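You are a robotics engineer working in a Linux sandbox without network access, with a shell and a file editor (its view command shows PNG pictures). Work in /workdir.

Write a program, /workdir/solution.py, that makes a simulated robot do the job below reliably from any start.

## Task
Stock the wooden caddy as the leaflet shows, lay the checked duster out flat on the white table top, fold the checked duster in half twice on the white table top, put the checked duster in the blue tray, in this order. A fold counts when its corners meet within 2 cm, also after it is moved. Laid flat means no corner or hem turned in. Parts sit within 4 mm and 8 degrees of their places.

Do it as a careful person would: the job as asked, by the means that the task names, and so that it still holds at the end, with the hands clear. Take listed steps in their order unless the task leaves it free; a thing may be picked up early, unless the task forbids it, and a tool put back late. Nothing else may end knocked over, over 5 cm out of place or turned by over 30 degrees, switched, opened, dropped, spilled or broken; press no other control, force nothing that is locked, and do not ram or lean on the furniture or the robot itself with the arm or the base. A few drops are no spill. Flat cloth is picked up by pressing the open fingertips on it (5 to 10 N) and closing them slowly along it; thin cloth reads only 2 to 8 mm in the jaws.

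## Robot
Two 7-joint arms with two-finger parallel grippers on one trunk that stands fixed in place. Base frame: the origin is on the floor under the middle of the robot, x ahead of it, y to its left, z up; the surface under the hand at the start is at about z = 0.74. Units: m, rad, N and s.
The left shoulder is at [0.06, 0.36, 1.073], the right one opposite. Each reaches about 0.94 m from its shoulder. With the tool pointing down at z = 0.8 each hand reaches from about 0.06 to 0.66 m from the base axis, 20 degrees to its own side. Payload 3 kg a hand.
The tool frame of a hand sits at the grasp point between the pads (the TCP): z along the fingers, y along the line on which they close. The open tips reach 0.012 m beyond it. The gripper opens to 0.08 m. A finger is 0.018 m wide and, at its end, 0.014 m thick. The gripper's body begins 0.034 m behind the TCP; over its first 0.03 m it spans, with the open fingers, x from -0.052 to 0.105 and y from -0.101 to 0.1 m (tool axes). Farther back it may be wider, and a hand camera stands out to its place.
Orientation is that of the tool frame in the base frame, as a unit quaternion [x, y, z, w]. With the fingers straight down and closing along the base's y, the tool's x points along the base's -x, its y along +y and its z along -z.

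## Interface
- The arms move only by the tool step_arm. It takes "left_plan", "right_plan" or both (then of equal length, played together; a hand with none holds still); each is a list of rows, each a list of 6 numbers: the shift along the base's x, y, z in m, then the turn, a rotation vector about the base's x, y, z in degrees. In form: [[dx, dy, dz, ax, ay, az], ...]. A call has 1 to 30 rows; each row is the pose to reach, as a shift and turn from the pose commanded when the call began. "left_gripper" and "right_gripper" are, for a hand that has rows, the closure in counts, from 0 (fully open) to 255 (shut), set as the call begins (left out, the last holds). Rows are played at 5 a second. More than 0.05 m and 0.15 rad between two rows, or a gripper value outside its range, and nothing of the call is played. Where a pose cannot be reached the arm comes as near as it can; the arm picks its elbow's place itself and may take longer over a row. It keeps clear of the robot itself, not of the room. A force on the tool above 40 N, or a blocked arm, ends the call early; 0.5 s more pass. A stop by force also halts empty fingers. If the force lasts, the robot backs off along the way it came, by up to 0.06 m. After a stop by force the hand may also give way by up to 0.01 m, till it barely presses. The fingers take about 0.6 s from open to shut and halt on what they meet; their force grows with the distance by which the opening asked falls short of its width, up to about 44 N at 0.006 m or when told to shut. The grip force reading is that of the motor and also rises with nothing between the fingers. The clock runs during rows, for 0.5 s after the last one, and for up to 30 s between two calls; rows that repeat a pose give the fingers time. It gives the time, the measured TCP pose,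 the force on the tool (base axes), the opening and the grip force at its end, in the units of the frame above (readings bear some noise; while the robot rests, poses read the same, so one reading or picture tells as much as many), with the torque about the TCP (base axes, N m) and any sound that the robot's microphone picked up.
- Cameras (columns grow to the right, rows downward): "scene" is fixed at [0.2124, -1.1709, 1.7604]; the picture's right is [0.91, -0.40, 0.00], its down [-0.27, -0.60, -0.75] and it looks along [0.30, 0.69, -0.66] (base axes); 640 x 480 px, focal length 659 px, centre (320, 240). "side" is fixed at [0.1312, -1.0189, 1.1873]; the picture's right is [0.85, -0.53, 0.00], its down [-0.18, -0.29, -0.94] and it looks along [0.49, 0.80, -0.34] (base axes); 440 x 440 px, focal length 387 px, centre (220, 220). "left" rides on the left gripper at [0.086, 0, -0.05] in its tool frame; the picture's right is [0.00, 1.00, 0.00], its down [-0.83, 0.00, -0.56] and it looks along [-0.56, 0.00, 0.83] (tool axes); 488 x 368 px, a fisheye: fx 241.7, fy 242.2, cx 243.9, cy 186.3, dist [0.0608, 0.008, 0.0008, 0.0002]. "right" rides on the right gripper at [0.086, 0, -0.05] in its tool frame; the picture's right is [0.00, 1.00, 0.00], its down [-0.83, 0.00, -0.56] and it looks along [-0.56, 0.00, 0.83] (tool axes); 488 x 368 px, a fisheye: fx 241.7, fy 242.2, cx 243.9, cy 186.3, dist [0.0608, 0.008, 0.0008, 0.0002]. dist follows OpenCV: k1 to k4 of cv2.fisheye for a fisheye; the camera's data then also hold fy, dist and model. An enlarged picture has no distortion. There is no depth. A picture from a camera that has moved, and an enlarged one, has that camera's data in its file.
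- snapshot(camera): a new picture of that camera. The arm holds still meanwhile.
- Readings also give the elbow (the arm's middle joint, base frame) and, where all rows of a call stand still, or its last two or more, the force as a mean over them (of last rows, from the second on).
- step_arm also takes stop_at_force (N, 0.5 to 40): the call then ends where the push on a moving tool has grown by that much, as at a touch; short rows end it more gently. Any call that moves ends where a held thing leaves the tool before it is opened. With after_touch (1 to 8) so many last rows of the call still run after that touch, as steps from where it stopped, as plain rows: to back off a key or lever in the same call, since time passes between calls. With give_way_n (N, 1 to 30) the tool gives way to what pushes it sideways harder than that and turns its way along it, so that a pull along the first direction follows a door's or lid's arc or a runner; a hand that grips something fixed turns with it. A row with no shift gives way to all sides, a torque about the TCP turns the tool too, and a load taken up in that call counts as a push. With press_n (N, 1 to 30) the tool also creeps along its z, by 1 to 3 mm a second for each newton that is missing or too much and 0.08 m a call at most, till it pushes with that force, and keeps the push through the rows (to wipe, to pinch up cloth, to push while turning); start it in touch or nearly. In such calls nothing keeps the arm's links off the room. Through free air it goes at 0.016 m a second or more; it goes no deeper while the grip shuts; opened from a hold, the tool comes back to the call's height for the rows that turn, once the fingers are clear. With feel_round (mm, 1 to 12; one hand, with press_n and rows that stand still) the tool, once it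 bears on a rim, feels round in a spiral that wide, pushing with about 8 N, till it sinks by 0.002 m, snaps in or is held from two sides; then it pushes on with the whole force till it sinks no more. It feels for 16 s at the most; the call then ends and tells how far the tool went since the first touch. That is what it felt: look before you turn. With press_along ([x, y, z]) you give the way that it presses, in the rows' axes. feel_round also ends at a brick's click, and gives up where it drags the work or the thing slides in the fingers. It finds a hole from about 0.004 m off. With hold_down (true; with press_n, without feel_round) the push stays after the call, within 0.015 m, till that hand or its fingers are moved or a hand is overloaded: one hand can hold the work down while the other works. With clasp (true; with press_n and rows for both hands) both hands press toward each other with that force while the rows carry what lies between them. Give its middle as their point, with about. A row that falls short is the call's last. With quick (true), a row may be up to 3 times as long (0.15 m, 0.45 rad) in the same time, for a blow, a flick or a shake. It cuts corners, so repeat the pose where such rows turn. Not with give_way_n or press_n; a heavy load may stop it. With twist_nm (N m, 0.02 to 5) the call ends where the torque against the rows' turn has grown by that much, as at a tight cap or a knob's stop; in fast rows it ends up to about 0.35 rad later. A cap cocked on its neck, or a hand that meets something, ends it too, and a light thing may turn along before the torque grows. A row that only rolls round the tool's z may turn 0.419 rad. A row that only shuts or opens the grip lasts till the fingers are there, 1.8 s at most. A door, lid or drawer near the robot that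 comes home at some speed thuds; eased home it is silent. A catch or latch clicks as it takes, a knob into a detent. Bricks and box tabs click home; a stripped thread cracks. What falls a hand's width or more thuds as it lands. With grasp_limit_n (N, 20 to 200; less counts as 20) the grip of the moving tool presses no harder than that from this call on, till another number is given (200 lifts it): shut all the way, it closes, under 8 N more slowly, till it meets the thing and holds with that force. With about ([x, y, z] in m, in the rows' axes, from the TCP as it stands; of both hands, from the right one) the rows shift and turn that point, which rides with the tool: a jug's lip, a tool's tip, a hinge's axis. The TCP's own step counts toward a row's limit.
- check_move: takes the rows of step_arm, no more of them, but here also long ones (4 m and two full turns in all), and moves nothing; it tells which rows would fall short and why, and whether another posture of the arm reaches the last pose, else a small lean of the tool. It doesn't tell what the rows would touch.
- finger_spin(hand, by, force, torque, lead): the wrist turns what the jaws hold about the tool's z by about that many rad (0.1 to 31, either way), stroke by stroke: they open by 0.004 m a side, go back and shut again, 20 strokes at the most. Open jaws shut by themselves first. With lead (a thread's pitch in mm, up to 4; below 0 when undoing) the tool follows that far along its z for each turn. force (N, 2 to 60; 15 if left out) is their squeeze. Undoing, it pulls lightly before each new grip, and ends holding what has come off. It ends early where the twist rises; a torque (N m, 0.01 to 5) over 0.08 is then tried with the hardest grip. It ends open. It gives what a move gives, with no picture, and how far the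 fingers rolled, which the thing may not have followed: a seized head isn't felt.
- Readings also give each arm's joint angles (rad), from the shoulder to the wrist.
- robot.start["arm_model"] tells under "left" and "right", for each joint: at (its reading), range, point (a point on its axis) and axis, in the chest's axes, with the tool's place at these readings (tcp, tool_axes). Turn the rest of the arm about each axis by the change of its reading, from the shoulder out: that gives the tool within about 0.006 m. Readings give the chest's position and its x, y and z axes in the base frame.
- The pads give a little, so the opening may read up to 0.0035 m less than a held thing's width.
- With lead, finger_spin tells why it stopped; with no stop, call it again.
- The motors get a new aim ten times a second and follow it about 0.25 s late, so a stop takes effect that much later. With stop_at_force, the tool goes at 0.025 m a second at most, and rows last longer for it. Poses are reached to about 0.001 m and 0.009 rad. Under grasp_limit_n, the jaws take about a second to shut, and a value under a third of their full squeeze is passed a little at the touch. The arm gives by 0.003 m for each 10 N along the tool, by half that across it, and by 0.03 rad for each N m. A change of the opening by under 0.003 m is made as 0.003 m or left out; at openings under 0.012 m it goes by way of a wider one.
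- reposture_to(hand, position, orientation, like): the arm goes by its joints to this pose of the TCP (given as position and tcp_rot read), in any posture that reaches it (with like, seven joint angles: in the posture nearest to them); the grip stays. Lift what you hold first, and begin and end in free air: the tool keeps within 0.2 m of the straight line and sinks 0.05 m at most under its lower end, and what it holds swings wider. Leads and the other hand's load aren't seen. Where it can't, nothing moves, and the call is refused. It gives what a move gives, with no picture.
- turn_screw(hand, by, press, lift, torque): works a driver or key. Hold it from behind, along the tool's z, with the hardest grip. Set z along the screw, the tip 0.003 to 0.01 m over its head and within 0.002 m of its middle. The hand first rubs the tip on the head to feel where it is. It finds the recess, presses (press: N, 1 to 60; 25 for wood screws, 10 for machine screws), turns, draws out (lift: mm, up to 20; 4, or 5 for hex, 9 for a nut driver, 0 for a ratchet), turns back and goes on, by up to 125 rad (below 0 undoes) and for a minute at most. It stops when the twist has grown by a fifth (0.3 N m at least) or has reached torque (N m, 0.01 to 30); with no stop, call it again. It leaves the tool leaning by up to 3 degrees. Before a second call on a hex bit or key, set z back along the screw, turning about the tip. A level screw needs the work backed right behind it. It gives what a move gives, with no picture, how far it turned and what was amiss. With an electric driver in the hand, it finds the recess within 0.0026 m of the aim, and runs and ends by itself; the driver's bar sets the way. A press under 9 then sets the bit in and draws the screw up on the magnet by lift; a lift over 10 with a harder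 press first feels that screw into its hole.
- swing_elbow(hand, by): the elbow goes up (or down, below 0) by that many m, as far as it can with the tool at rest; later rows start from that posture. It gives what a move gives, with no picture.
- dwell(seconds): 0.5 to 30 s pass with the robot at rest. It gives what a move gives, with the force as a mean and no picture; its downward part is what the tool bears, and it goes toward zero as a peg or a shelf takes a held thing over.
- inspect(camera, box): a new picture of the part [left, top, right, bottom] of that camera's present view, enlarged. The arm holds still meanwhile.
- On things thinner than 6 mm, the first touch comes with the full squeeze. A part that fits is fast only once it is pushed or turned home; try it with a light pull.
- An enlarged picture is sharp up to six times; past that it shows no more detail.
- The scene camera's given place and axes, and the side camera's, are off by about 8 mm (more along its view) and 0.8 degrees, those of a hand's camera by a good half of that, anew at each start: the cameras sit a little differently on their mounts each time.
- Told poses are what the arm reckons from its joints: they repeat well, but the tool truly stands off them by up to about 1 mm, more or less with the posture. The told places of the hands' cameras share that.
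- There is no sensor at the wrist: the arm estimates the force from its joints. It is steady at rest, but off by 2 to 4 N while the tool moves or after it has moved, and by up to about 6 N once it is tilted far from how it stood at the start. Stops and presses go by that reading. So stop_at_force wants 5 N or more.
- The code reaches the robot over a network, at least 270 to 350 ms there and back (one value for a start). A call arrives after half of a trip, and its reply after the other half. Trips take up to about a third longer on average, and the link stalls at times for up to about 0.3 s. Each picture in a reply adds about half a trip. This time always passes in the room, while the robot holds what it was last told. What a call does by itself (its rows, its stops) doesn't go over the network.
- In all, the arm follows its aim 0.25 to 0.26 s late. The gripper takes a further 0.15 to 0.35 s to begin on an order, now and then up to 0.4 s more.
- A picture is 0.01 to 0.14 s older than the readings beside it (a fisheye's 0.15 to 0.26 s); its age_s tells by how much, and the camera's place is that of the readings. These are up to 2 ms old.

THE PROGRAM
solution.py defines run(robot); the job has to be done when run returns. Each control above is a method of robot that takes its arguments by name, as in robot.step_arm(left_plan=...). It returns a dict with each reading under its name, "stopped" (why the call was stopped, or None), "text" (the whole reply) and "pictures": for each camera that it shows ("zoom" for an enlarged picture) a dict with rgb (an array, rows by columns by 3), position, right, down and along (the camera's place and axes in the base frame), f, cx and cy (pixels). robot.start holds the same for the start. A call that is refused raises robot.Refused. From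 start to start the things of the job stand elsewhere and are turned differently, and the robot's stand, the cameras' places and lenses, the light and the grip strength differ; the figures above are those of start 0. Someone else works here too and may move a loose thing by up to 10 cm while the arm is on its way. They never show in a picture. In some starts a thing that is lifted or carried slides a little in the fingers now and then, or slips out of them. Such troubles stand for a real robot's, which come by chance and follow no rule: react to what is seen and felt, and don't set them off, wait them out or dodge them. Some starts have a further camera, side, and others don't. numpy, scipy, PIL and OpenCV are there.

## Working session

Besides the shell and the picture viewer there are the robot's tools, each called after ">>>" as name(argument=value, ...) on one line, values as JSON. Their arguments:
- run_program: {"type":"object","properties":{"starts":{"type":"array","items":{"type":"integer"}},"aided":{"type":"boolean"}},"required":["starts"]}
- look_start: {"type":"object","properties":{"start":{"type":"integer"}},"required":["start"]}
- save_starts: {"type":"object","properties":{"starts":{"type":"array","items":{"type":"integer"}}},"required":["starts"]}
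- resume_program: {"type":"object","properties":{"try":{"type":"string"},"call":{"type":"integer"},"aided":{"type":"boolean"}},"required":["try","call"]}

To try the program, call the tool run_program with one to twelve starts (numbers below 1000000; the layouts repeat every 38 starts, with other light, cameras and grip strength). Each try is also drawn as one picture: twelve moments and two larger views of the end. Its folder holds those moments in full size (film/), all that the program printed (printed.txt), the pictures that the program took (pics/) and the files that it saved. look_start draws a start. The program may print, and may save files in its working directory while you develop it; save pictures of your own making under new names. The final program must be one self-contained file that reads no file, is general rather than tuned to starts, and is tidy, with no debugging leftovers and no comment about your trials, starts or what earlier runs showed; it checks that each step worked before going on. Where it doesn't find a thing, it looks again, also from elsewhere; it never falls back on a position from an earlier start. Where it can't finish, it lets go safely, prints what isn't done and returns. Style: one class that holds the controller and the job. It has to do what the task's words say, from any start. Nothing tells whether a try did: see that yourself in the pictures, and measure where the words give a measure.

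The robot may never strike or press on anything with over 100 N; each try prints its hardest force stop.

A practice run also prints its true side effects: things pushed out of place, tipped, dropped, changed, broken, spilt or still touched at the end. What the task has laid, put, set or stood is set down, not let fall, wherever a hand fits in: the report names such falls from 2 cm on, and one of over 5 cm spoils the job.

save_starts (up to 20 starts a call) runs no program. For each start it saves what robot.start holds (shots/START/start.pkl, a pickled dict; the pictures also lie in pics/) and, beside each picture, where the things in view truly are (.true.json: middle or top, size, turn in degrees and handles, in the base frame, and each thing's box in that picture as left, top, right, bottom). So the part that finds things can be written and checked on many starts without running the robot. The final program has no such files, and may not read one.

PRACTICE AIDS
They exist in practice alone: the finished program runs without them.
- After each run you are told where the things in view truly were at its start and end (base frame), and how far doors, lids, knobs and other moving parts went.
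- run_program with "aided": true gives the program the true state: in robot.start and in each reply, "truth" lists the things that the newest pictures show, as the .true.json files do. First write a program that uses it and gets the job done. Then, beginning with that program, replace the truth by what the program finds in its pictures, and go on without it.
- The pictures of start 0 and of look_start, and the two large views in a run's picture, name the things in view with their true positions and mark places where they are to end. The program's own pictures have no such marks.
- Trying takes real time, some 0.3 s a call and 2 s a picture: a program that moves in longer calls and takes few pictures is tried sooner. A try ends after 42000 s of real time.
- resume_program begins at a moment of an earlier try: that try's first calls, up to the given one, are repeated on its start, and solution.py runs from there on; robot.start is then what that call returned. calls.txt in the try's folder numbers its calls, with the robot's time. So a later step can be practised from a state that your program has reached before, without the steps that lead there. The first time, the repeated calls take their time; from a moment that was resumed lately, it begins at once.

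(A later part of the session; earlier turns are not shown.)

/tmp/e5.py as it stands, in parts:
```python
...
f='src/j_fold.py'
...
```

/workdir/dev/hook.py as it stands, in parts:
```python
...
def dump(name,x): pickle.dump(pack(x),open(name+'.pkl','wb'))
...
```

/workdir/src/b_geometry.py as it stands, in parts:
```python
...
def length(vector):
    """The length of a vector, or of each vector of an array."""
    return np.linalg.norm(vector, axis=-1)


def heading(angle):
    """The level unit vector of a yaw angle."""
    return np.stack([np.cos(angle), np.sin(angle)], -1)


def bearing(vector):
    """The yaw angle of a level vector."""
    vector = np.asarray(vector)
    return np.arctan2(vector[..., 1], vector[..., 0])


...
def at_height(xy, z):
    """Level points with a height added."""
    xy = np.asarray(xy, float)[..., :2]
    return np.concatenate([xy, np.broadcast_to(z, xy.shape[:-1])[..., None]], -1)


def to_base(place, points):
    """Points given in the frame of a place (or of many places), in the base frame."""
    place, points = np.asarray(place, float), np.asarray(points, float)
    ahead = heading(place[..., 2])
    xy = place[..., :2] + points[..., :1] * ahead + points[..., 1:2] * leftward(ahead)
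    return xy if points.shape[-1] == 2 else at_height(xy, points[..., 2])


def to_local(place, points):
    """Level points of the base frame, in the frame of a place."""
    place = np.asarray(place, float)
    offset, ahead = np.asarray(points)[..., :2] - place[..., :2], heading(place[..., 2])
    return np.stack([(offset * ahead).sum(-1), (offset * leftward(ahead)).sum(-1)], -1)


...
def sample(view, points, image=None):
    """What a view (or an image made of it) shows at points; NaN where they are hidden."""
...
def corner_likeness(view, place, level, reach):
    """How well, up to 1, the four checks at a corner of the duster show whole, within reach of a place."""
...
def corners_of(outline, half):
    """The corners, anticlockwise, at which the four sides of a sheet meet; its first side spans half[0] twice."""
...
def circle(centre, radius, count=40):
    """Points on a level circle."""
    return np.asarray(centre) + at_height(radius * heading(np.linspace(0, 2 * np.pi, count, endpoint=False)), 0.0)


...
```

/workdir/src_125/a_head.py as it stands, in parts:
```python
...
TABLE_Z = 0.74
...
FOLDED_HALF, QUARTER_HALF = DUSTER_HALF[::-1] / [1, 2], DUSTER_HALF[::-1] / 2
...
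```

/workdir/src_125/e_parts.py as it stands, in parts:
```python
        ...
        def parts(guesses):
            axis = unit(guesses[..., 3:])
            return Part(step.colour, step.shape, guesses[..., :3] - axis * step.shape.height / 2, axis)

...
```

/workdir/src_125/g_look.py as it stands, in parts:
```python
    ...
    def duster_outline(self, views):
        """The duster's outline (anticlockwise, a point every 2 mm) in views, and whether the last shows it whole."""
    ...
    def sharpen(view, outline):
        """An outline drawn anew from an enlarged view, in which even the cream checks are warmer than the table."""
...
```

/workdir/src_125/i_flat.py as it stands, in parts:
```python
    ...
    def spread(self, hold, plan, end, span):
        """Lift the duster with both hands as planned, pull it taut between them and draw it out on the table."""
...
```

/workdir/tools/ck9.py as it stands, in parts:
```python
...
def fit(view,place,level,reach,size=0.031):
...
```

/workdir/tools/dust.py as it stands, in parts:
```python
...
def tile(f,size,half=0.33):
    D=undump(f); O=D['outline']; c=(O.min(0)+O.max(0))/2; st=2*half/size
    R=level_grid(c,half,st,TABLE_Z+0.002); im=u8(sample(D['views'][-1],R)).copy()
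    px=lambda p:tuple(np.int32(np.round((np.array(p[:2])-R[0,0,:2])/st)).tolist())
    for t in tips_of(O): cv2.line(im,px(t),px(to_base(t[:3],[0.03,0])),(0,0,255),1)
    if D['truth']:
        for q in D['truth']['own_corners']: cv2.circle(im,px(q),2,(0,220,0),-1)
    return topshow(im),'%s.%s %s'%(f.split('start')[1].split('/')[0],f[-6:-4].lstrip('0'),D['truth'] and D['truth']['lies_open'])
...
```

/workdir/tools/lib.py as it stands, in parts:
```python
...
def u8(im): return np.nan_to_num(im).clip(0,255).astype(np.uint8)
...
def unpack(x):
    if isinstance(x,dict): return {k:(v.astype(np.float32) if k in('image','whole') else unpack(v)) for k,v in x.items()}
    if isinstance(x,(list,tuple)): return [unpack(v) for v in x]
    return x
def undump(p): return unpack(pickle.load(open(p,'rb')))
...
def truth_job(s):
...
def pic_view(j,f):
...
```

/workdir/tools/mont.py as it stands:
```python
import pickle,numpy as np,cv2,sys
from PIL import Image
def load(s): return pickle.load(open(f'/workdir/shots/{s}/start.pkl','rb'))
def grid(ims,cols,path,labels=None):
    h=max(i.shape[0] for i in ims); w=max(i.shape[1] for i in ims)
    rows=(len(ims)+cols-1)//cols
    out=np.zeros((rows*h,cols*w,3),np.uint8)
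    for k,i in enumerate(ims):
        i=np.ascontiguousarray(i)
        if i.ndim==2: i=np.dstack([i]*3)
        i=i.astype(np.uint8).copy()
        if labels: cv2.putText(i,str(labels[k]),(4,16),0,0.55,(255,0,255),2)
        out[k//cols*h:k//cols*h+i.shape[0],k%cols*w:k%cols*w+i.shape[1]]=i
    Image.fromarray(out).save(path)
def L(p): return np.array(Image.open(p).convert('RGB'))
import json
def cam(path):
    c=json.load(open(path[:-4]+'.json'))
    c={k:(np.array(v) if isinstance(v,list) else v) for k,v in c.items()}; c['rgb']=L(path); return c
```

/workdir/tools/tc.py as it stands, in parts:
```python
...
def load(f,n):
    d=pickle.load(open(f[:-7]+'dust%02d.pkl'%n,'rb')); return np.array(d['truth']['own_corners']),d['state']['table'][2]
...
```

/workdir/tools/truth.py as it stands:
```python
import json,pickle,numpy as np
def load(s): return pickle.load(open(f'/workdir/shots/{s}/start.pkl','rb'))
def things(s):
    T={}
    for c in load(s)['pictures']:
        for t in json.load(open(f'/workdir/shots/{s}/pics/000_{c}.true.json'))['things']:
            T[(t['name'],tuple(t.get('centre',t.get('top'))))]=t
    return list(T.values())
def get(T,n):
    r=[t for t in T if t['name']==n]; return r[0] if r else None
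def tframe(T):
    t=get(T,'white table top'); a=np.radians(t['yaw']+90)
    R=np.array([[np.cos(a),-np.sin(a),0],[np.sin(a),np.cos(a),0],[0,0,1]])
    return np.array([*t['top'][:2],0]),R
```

View /workdir/view/a.png

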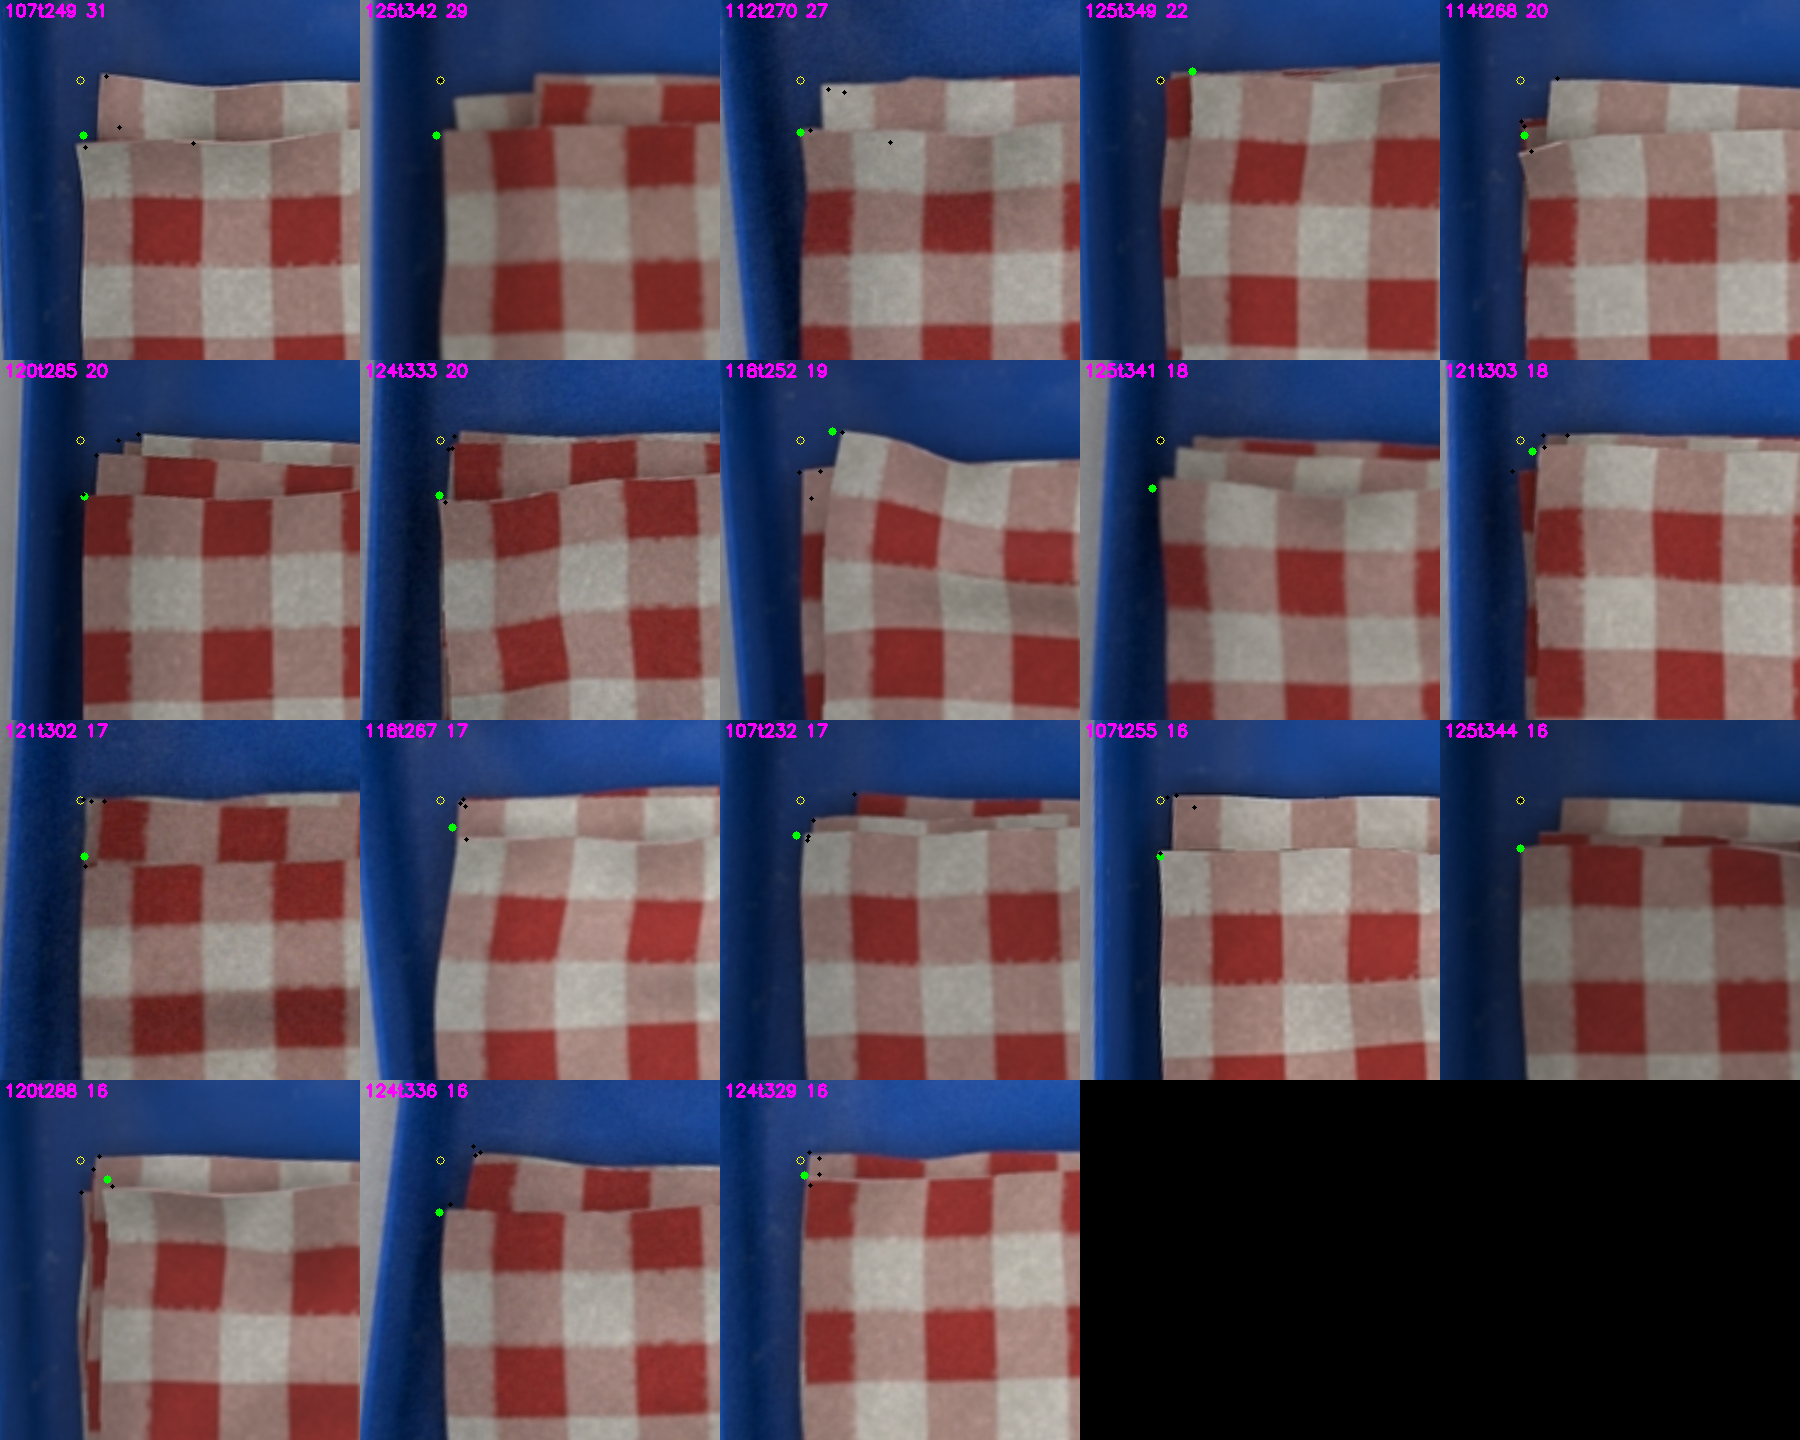

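```bash
cd /workdir/tools && cat > ck10.py <<'EOF'
from lib import *
from ck9 import fit
import re,os
out=[]
for r in sorted(glob.glob('../runs/10[7-9]_start*')+glob.glob('../runs/11[0-9]_start*')+glob.glob('../runs/12[0134]_start*')):
    if not os.path.exists(r+'/log.txt'): continue
    t=open(r+'/log.txt').read(); parts=re.split(r'\n  DUSTER (\d+) ',t); S=[]
    for k,b in zip(parts[1::2],parts[2::2]):
        try: S.append((int(k),float(b.split('\n')[0].split()[-1]),b))
        except ValueError: pass
    for i,(k,sh,b) in enumerate(S[:-1]):
        if 0.46<sh<0.56 and 0.22<S[i+1][1]<0.31 and 'P start' in b:
            e=i+1
            while e+1<len(S) and 0.22<S[e+1][1]<0.31 and 'Trouble with the duster' not in S[e][2]: e+=1
            try: d,d2,d3=[pickle.load(open(r+'/dust%02d.pkl'%n,'rb')) for n in (k,S[min(i+3,e)][0],S[e][0])]
            except Exception: continue
            d=unpack(d); D=np.array(d['truth']['own_corners']); c=corners_of(d['outline'],FOLDED_HALF); c=np.roll(c,2*((c[0]-c[1])@heading(d['state']['table'][2])<0),0)
            tr=[1000*spread(D[np.argsort(length(D[:,:2]-c[n]))[:2]]) for n in (0,1)]
            out.append(dict(r=r[8:],n=k,view=d['views'][-1],c=c,tr=tr,sp2=1000*spread(np.array(d2['truth']['own_corners'])),sp=1000*spread(np.array(d3['truth']['own_corners']))))
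for s,n,sp in ((342,1070,29),(349,3193,22),(349,969,0)):
    j=truth_job(s%38); j.gains={}
    fs=sorted(glob.glob('../runs/125_start%d/pics/*.png'%s),key=lambda f:int(f.split('/')[-1].split('_')[0]))
    pic_view(j,[f for f in fs if 'right' in f][0]); k=max(i for i,f in enumerate(fs) if '/%d_zoom'%n in f)
    v0=pic_view(j,fs[k-1]); j.gains['zoom']=j.gains[v0['camera']]; o,w=j.duster_outline([v0]); v=pic_view(j,fs[k]); o=j.sharpen(v,o); del v['whole']
    c=corners_of(o,FOLDED_HALF); c=np.roll(c,2*((c[0]-c[1])@heading(j.table[2])<0),0)
    out.append(dict(r='125_start%d'%s,n=n,view=v,c=c,tr=[99,99],sp2=0,sp=sp))
for o in out:
    c=o['c']; o['ex']=(length(c-np.roll(c,-1,0))-np.tile(2*FOLDED_HALF,2))*1000; o['view']['image']=o['view']['image'].astype(np.float16)
pickle.dump(out,open('/tmp/first.pkl','wb')); print(len(out))
X=np.array([[max(o['tr']),o['sp']] for o in out[:-3]])
for a,b in ((0,6),(6,8),(8,10),(10,12),(12,14),(14,17),(17,99)):
    m=(X[:,0]>=a)&(X[:,0]<b); print(a,b,m.sum(),'final>20:',(X[m,1]>20).sum(),'median',np.median(X[m,1]).round())
for o in sorted(out,key=lambda o:max(o['tr'])):
    if max(o['tr'])>11.5 or o['sp']>20: print(o['r'],o['n'],np.round(o['tr']),'-> %.0f -> %.0f'%(o['sp2'],o['sp']),'ex',o['ex'].round())
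EOF
timeout 500 python3 ck10.py
```

```text
93
0 6 16 final>20: 1 median 14.0
6 8 19 final>20: 3 median 11.0
8 10 18 final>20: 2 median 12.0
10 12 15 final>20: 4 median 15.0
12 14 6 final>20: 2 median 15.0
14 17 9 final>20: 4 median 15.0
17 99 7 final>20: 6 median 29.0
107_start235 13 [2. 2.] -> 19 -> 186 ex [ 3. -2.  8.  4.]
124_start333 16 [4. 8.] -> 16 -> 20 ex [ 6.  2.  7. -1.]
112_start266 31 [5. 8.] -> 10 -> 208 ex [-2.  6. 10.  4.]
114_start268 30 [2. 8.] -> 17 -> 20 ex [ 5.  0. 10.  1.]
118_start281 15 [7. 8.] -> 16 -> 26 ex [ 5.  1. 10.  3.]
118_start278 14 [9. 6.] -> 23 -> 23 ex [ 6.  1. 11.  4.]
118_start281 42 [11.  7.] -> 18 -> 28 ex [ 5.  0. 11.  3.]
123_start323 55 [12.  9.] -> 14 -> 11 ex [ 8.  3. 11.  2.]
107_start242 11 [ 2. 12.] -> 11 -> 147 ex [5. 4. 9. 1.]
121_start296 55 [11. 12.] -> 21 -> 21 ex [6. 1. 7. 2.]
107_start249 10 [12. 10.] -> 30 -> 32 ex [6. 2. 8. 3.]
120_start285 12 [12.  4.] -> 18 -> 20 ex [ 4.  2. 11.  1.]
107_start232 13 [13.  5.] -> 16 -> 17 ex [ 7. -1. 11. -0.]
124_start339 12 [13.  7.] -> 11 -> 14 ex [ 9.  3. 11.  4.]
124_start334 16 [ 6. 13.] -> 10 -> 13 ex [10.  6.  9.  2.]
120_start291 45 [ 4. 13.] -> 20 -> 20 ex [ 2.  3. 10.  2.]
118_start278 30 [ 4. 13.] -> 14 -> 11 ex [8. 3. 7. 1.]
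118_start279 14 [ 7. 15.] -> 16 -> 14 ex [7. 6. 8. 3.]
112_start272 14 [ 4. 15.] -> 14 -> 15 ex [ 8.  6. 12.  3.]
124_start337 16 [ 9. 15.] -> 9 -> 15 ex [ 9.  4. 10.  2.]
114_start268 9 [15.  6.] -> 29 -> 29 ex [ 5.  6. 11. -1.]
112_start268 12 [15. 10.] -> 26 -> 22 ex [ 4.  5. 11. -3.]
121_start295 52 [ 3. 15.] -> 12 -> 13 ex [ 7.  5.  7. -0.]
112_start270 30 [15.  5.] -> 23 -> 27 ex [3. 2. 6. 1.]
116_start268 12 [ 6. 16.] -> 29 -> 29 ex [1. 4. 5. 2.]
124_start330 14 [ 5. 16.] -> 9 -> 9 ex [ 9.  4.  8. -1.]
107_start249 45 [17. 13.] -> 28 -> 31 ex [6. 2. 8. 1.]
124_start331 25 [ 8. 18.] -> 8 -> 9 ex [10.  1. 10.  2.]
121_start305 26 [ 5. 20.] -> 33 -> 31 ex [ 8.  3. 11.  4.]
123_start323 25 [ 5. 21.] -> 16 -> 21 ex [7. 3. 9. 1.]
121_start296 37 [22. 19.] -> 29 -> 29 ex [ 6.  8. 10. 15.]
120_start284 39 [23. 25.] -> 29 -> 29 ex [ 5. 13. 11. 14.]
115_start268 9 [43. 50.] -> 55 -> 55 ex [10. -1.  6.  2.]
125_start342 1070 [99 99] -> 0 -> 29 ex [ 8.  8. 18.  4.]
125_start349 3193 [99 99] -> 0 -> 22 ex [ 2. -4.  4.  5.]
125_start349 969 [99 99] -> 0 -> 0 ex [0. 4. 9. 3.]
```

```bash
cd /workdir/tools && cat > ck11.py <<'EOF'
from lib import *
from ck9 import fit
O=pickle.load(open('/tmp/first.pkl','rb')); ims=[];lab=[]
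for o in sorted(O,key=lambda o:max(o['tr'])):
    v=o['view']; v['image']=v['image'].astype(np.float32); c=o['c']; z=TABLE_Z+0.004
    P=[[*c[k],bearing(c[k+1]-c[k])] for k in (0,1)]
    A=np.array([[corner_likeness(v,p,z,re) for p in P] for re in (0.010,0.012,0.014)])
    F=[fit(v,p,z,0.02) for p in P]
    if max(o['tr'])>12.5 or A[0].min()<0.88:
        print(o['r'],o['n'],np.round(o['tr']),'-> %.0f'%o['sp'],A.T.round(2).tolist(),[(round(float(a),2),(1000*to_local(p,q)).round().tolist()) for p,(a,q) in zip(P,F)])
    if o['r'] in('107_start249','112_start270','125_start342','125_start349','116_start268','121_start305','123_start323') and o['sp']>20:
        for p,(a,q) in zip(P,F):
            U,V=np.meshgrid(np.arange(-20,60,0.3)/1000,np.arange(-20,60,0.3)/1000,indexing='ij')
            im=u8(sample(v,at_height(to_base(p,np.dstack([U,V])),z))).copy()
            px=lambda x:tuple(np.int32((to_local(p,np.array(x[:2]))[::-1]*1000+20)/0.3).tolist())
            cv2.circle(im,px(p),4,(255,255,0),1); cv2.circle(im,px(q),4,(0,255,0),-1); ims.append(im); lab.append(o['r'][:3]+o['r'][-4:]+' %.0f %.0f'%tuple(o['tr']))
montage(ims[:18],6,'../view/a.png',lab)
EOF
timeout 500 python3 ck11.py
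```

```text
107_start235 13 [2. 2.] -> 186 [[0.9, 0.9, 0.9], [0.86, 0.86, 0.86]] [(0.92, [4.0, 19.0]), (0.89, [19.0, 2.0])]
124_start336 13 [3. 5.] -> 16 [[0.9, 0.9, 0.9], [0.87, 0.87, 0.87]] [(0.91, [3.0, 18.0]), (0.91, [16.0, 6.0])]
121_start302 33 [5. 3.] -> 17 [[0.9, 0.9, 0.9], [0.88, 0.88, 0.88]] [(0.91, [6.0, 16.0]), (0.91, [17.0, 5.0])]
121_start302 12 [2. 5.] -> 14 [[0.9, 0.9, 0.9], [0.87, 0.87, 0.87]] [(0.92, [5.0, 17.0]), (0.9, [18.0, 4.0])]
121_start296 13 [2. 5.] -> 15 [[0.9, 0.9, 0.9], [0.86, 0.86, 0.86]] [(0.91, [4.0, 19.0]), (0.9, [18.0, 5.0])]
124_start332 13 [5. 5.] -> 10 [[0.91, 0.91, 0.91], [0.86, 0.86, 0.86]] [(0.92, [2.0, 19.0]), (0.9, [16.0, 6.0])]
121_start299 13 [3. 6.] -> 7 [[0.89, 0.89, 0.89], [0.87, 0.87, 0.87]] [(0.92, [3.0, 16.0]), (0.91, [16.0, 6.0])]
120_start277 15 [1. 6.] -> 15 [[0.89, 0.89, 0.89], [0.87, 0.87, 0.87]] [(0.92, [2.0, 18.0]), (0.87, [19.0, 6.0])]
120_start292 13 [4. 6.] -> 11 [[0.89, 0.89, 0.89], [0.87, 0.87, 0.87]] [(0.89, [3.0, 4.0]), (0.91, [15.0, 7.0])]
121_start298 13 [6. 6.] -> 9 [[0.9, 0.9, 0.9], [0.86, 0.86, 0.86]] [(0.9, [3.0, 4.0]), (0.9, [17.0, 7.0])]
107_start255 15 [6. 3.] -> 16 [[0.9, 0.9, 0.9], [0.87, 0.87, 0.9]] [(0.91, [3.0, 17.0]), (0.92, [16.0, 3.0])]
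118_start252 21 [7. 6.] -> 19 [[0.9, 0.9, 0.9], [0.88, 0.88, 0.88]] [(0.91, [19.0, 6.0]), (0.92, [15.0, 6.0])]
120_start290 15 [5. 7.] -> 10 [[0.89, 0.89, 0.89], [0.87, 0.87, 0.87]] [(0.89, [3.0, 5.0]), (0.91, [15.0, 8.0])]
121_start304 14 [6. 7.] -> 11 [[0.89, 0.89, 0.89], [0.87, 0.87, 0.87]] [(0.89, [1.0, 7.0]), (0.91, [18.0, 3.0])]
112_start191 13 [8. 7.] -> 10 [[0.89, 0.89, 0.89], [0.85, 0.85, 0.85]] [(0.91, [4.0, 18.0]), (0.9, [16.0, 6.0])]
118_start281 15 [7. 8.] -> 26 [[0.89, 0.89, 0.89], [0.86, 0.88, 0.88]] [(0.89, [3.0, 9.0]), (0.88, [5.0, 9.0])]
123_start318 14 [3. 8.] -> 7 [[0.89, 0.89, 0.89], [0.87, 0.87, 0.87]] [(0.91, [3.0, 19.0]), (0.9, [16.0, 8.0])]
118_start280 13 [7. 9.] -> 10 [[0.9, 0.9, 0.9], [0.87, 0.87, 0.9]] [(0.9, [4.0, 4.0]), (0.91, [14.0, 6.0])]
112_start271 18 [9. 8.] -> 6 [[0.9, 0.9, 0.9], [0.86, 0.87, 0.87]] [(0.91, [5.0, 17.0]), (0.91, [15.0, 9.0])]
118_start266 18 [5. 9.] -> 14 [[0.9, 0.9, 0.9], [0.87, 0.87, 0.87]] [(0.9, [5.0, 19.0]), (0.91, [17.0, 10.0])]
107_start243 13 [7. 9.] -> 9 [[0.83, 0.87, 0.87], [0.91, 0.91, 0.91]] [(0.87, [3.0, 11.0]), (0.91, [-2.0, 8.0])]
118_start274 17 [8. 9.] -> 9 [[0.87, 0.87, 0.87], [0.92, 0.92, 0.92]] [(0.91, [19.0, 5.0]), (0.92, [-2.0, 8.0])]
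120_start283 22 [9. 7.] -> 18 [[0.9, 0.9, 0.9], [0.88, 0.88, 0.88]] [(0.9, [3.0, 6.0]), (0.92, [15.0, 8.0])]
124_start340 21 [ 3. 10.] -> 8 [[0.9, 0.9, 0.9], [0.86, 0.86, 0.86]] [(0.92, [3.0, 19.0]), (0.9, [15.0, 6.0])]
107_start250 9 [ 2. 10.] -> 9 [[0.9, 0.9, 0.9], [0.87, 0.87, 0.87]] [(0.91, [1.0, 17.0]), (0.91, [16.0, 6.0])]
120_start288 10 [ 4. 11.] -> 16 [[0.9, 0.9, 0.9], [0.87, 0.87, 0.89]] [(0.92, [1.0, 19.0]), (0.92, [16.0, 4.0])]
120_start287 21 [ 2. 11.] -> 10 [[0.9, 0.9, 0.9], [0.87, 0.87, 0.87]] [(0.92, [5.0, 17.0]), (0.91, [17.0, 5.0])]
112_start269 17 [ 4. 11.] -> 12 [[0.91, 0.91, 0.91], [0.84, 0.85, 0.87]] [(0.92, [5.0, 18.0]), (0.9, [13.0, 9.0])]
118_start270 14 [ 5. 11.] -> 19 [[0.91, 0.91, 0.91], [0.85, 0.87, 0.87]] [(0.91, [5.0, 19.0]), (0.9, [16.0, 10.0])]
120_start293 23 [ 8. 11.] -> 15 [[0.91, 0.91, 0.91], [0.88, 0.88, 0.88]] [(0.92, [5.0, 17.0]), (0.9, [17.0, 5.0])]
107_start242 11 [ 2. 12.] -> 147 [[0.89, 0.89, 0.89], [0.87, 0.87, 0.88]] [(0.91, [2.0, 17.0]), (0.92, [16.0, 5.0])]
107_start249 10 [12. 10.] -> 32 [[0.7, 0.73, 0.81], [0.88, 0.88, 0.91]] [(0.91, [5.0, 17.0]), (0.92, [15.0, 3.0])]
107_start232 13 [13.  5.] -> 17 [[0.84, 0.89, 0.89], [0.87, 0.87, 0.87]] [(0.89, [-0.0, 12.0]), (0.92, [15.0, 9.0])]
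124_start339 12 [13.  7.] -> 14 [[0.91, 0.91, 0.91], [0.9, 0.9, 0.9]] [(0.91, [3.0, 10.0]), (0.9, [-1.0, 9.0])]
124_start334 16 [ 6. 13.] -> 13 [[0.89, 0.89, 0.89], [0.87, 0.87, 0.87]] [(0.91, [2.0, 19.0]), (0.92, [17.0, 9.0])]
120_start291 45 [ 4. 13.] -> 20 [[0.92, 0.92, 0.92], [0.9, 0.9, 0.9]] [(0.92, [3.0, 1.0]), (0.9, [-2.0, 7.0])]
118_start278 30 [ 4. 13.] -> 11 [[0.9, 0.9, 0.9], [0.91, 0.91, 0.91]] [(0.91, [19.0, 3.0]), (0.91, [-2.0, 10.0])]
118_start279 14 [ 7. 15.] -> 14 [[0.89, 0.89, 0.89], [0.87, 0.87, 0.87]] [(0.9, [4.0, 18.0]), (0.91, [16.0, 7.0])]
112_start272 14 [ 4. 15.] -> 15 [[0.92, 0.92, 0.92], [0.9, 0.9, 0.9]] [(0.92, [3.0, 4.0]), (0.9, [-2.0, 11.0])]
124_start337 16 [ 9. 15.] -> 15 [[0.92, 0.92, 0.92], [0.9, 0.9, 0.9]] [(0.92, [3.0, 6.0]), (0.9, [-1.0, 9.0])]
114_start268 9 [15.  6.] -> 29 [[0.9, 0.9, 0.9], [0.92, 0.92, 0.92]] [(0.9, [2.0, 16.0]), (0.92, [-2.0, 5.0])]
112_start268 12 [15. 10.] -> 22 [[0.85, 0.87, 0.89], [0.91, 0.91, 0.91]] [(0.89, [0.0, 13.0]), (0.91, [-1.0, 5.0])]
121_start295 52 [ 3. 15.] -> 13 [[0.88, 0.88, 0.89], [0.89, 0.89, 0.89]] [(0.92, [1.0, 18.0]), (0.91, [16.0, 7.0])]
112_start270 30 [15.  5.] -> 27 [[0.9, 0.9, 0.9], [0.91, 0.91, 0.91]] [(0.9, [4.0, 18.0]), (0.91, [2.0, 3.0])]
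116_start268 12 [ 6. 16.] -> 29 [[0.91, 0.91, 0.91], [0.83, 0.85, 0.91]] [(0.91, [1.0, 8.0]), (0.93, [15.0, 3.0])]
124_start330 14 [ 5. 16.] -> 9 [[0.9, 0.9, 0.9], [0.81, 0.85, 0.86]] [(0.91, [2.0, 18.0]), (0.9, [16.0, 10.0])]
107_start249 45 [17. 13.] -> 31 [[0.79, 0.79, 0.79], [0.87, 0.87, 0.9]] [(0.91, [4.0, 19.0]), (0.91, [15.0, 3.0])]
124_start331 25 [ 8. 18.] -> 9 [[0.91, 0.91, 0.91], [0.86, 0.86, 0.86]] [(0.91, [5.0, 5.0]), (0.9, [18.0, 8.0])]
121_start305 26 [ 5. 20.] -> 31 [[0.91, 0.91, 0.91], [0.9, 0.9, 0.9]] [(0.91, [6.0, -0.0]), (0.9, [-1.0, 4.0])]
123_start323 25 [ 5. 21.] -> 21 [[0.9, 0.9, 0.9], [0.88, 0.88, 0.88]] [(0.92, [19.0, 5.0]), (0.91, [16.0, 7.0])]
121_start296 37 [22. 19.] -> 29 [[0.91, 0.91, 0.91], [0.92, 0.92, 0.92]] [(0.91, [3.0, 4.0]), (0.92, [-2.0, 6.0])]
120_start284 39 [23. 25.] -> 29 [[0.88, 0.88, 0.88], [0.9, 0.9, 0.9]] [(0.88, [8.0, 0.0]), (0.9, [2.0, 1.0])]
115_start268 9 [43. 50.] -> 55 [[0.88, 0.88, 0.88], [0.86, 0.86, 0.86]] [(0.88, [8.0, 4.0]), (0.86, [1.0, 2.0])]
125_start342 1070 [99 99] -> 29 [[0.88, 0.88, 0.88], [0.89, 0.89, 0.89]] [(0.9, [2.0, 17.0]), (0.89, [1.0, 2.0])]
125_start349 3193 [99 99] -> 22 [[0.89, 0.89, 0.89], [0.79, 0.79, 0.79]] [(0.91, [5.0, 17.0]), (0.9, [3.0, 19.0])]
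125_start349 969 [99 99] -> 0 [[0.91, 0.91, 0.91], [0.91, 0.91, 0.91]] [(0.91, [3.0, 5.0]), (0.91, [-2.0, 4.0])]
```

View /workdir/view/a.png

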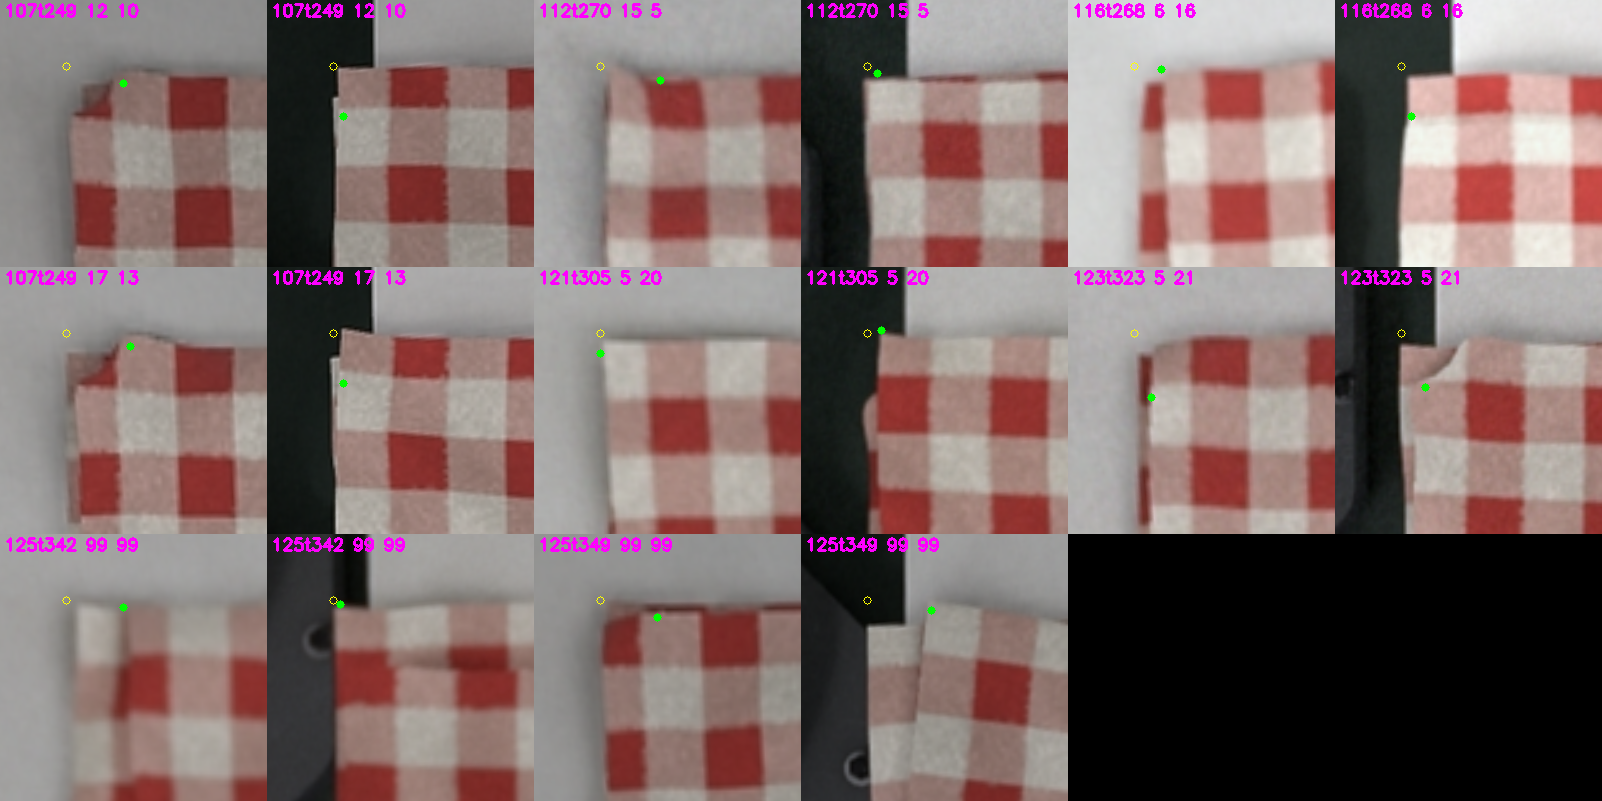

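```bash
cd /workdir/tools && cat > ck12.py <<'EOF'
from lib import *
import re,os
out=[]
for o in pickle.load(open('/tmp/first.pkl','rb'))[:-3]:
    r='../runs/'+o['r']; parts=re.split(r'\n  DUSTER (\d+) ',open(r+'/log.txt').read()); B=dict(zip(map(int,parts[1::2]),parts[2::2])); k=o['n']
    while k-1 in B and 'overhangs' in B[k-1] and 'P apex' not in B[k-1]: k-=1
    d=undump(r+'/dust%02d.pkl'%k); out.append(dict(o,n=k,view=d['views'][-1],outline=d['outline'],yaw=d['state']['table'][2],D=np.array(d['truth']['own_corners'])))
for s,n,sp in ((342,1054,29),(349,3163,22),(349,923,0)):
    j=truth_job(s%38); j.gains={}
    fs=sorted(glob.glob('../runs/125_start%d/pics/*.png'%s),key=lambda f:int(f.split('/')[-1].split('_')[0]))
    pic_view(j,[f for f in fs if 'right' in f][0]); k=max(i for i,f in enumerate(fs) if '/%d_zoom'%n in f)
    v0=pic_view(j,fs[k-1]); j.gains['zoom']=j.gains[v0['camera']]; o,w=j.duster_outline([v0]); v=pic_view(j,fs[k]); o=j.sharpen(v,o); del v['whole']
    out.append(dict(r='125_start%d'%s,n=n,view=v,outline=o,tr=[99,99],sp=sp,yaw=j.table[2],D=np.zeros((4,3))))
half=FOLDED_HALF[::-1]; X=[]
for o in out:
    c=corners_of(o['outline'],half); c=np.roll(c,2*((c[0]-c[1])@heading(o['yaw'])<0),0); ex=(length(c-np.roll(c,-1,0))-np.tile(2*half,2))*1000
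    A=np.array([corner_likeness(o['view'],[*c[k],bearing(c[k-3]-c[k])],TABLE_Z+0.004,0.0135) for k in (0,3)]); D=o['D']
    tr=[1000*spread(D[np.argsort(length(D[:,:2]-c[n]))[:2]]) for n in (0,3)]
    X.append([*ex,*A])
    if A.min()<0.865 or np.abs(ex-3).max()>8 or max(tr)>14: print(o['r'],o['n'],np.round(tr),np.round(o['tr']),'-> %.0f'%o['sp'],'ex',ex.round(),A.round(3))
print(np.percentile(X,[5,25,50,75,95],axis=0))
EOF
timeout 500 python3 ck12.py
```

```text
107_start245 12 [11.  7.] [ 7. 10.] -> 14 ex [ 9. 11.  3.  7.] [0.91  0.918]
107_start249 8 [ 8. 12.] [12. 10.] -> 32 ex [2. 8. 3. 6.] [0.9   0.794]
107_start249 43 [14. 18.] [17. 13.] -> 31 ex [6. 9. 3. 5.] [0.886 0.803]
107_start250 7 [11.  3.] [ 2. 10.] -> 9 ex [6. 9. 1. 6.] [0.849 0.89 ]
112_start191 12 [ 8. 14.] [8. 7.] -> 10 ex [3. 8. 4. 8.] [0.882 0.904]
112_start241 13 [5. 8.] [7. 5.] -> 10 ex [ 1. 11.  1.  2.] [0.894 0.892]
112_start268 10 [11. 14.] [15. 10.] -> 22 ex [ 1. 13. -1.  3.] [0.908 0.895]
112_start269 15 [12.  4.] [ 4. 11.] -> 12 ex [ 1. 11.  2.  6.] [0.863 0.908]
112_start270 28 [ 6. 17.] [15.  5.] -> 27 ex [2. 8. 1. 2.] [0.912 0.904]
112_start272 12 [14.  3.] [ 4. 15.] -> 15 ex [ 4. 13.  3.  5.] [0.906 0.92 ]
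114_start268 7 [ 7. 16.] [15.  6.] -> 29 ex [ 4. 13. -4.  2.] [0.914 0.9  ]
115_start268 7 [50. 33.] [43. 50.] -> 55 ex [-1.  8.  2. 12.] [0.856 0.873]
116_start268 7 [13. 11.] [ 6. 16.] -> 29 ex [ 2. 12.  2.  8.] [0.878 0.908]
118_start279 12 [14.  8.] [ 7. 15.] -> 14 ex [4. 9. 3. 7.] [0.876 0.894]
120_start284 36 [24. 22.] [23. 25.] -> 29 ex [12.  8. 10.  5.] [0.892 0.88 ]
120_start288 9 [10.  4.] [ 4. 11.] -> 16 ex [5. 8. 0. 5.] [0.865 0.904]
121_start295 51 [15.  4.] [ 3. 15.] -> 13 ex [7. 8. 1. 6.] [0.891 0.885]
121_start296 36 [18. 22.] [22. 19.] -> 29 ex [ 8.  9. 15.  4.] [0.906 0.914]
121_start298 11 [6. 6.] [6. 6.] -> 9 ex [ 1.  9. -0.  5.] [0.858 0.901]
121_start305 24 [18.  5.] [ 5. 20.] -> 31 ex [ 5. 10.  3.  6.] [0.904 0.923]
123_start323 23 [21.  4.] [ 5. 21.] -> 21 ex [1. 8. 1. 7.] [0.886 0.903]
124_start330 13 [17.  5.] [ 5. 16.] -> 9 ex [ 5.  8. -1.  7.] [0.883 0.889]
124_start331 23 [18.  8.] [ 8. 18.] -> 9 ex [0. 9. 1. 9.] [0.886 0.899]
124_start336 11 [4. 3.] [3. 5.] -> 16 ex [-0.  9.  3.  1.] [0.857 0.903]
124_start337 15 [14.  8.] [ 9. 15.] -> 15 ex [ 4. 10.  2.  8.] [0.907 0.92 ]
124_start340 19 [10.  3.] [ 3. 10.] -> 8 ex [2. 9. 0. 9.] [0.861 0.908]
125_start342 1054 [0. 0.] [99 99] -> 29 ex [ 5. 14.  3.  8.] [0.888 0.882]
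125_start349 3163 [0. 0.] [99 99] -> 22 ex [-6.  5.  7.  4.] [0.77  0.891]
[[-0.1533  7.0845 -1.4508  1.3147  0.8596  0.8813]
 [ 1.1694  8.1394  0.3011  4.126   0.8814  0.8947]
 [ 2.5403  8.8128  1.1068  5.5799  0.8906  0.9029]
 [ 3.8734  9.7294  2.4229  6.6797  0.9051  0.909 ]
 [ 6.1203 11.7741  3.7363  8.587   0.9164  0.9179]]
```

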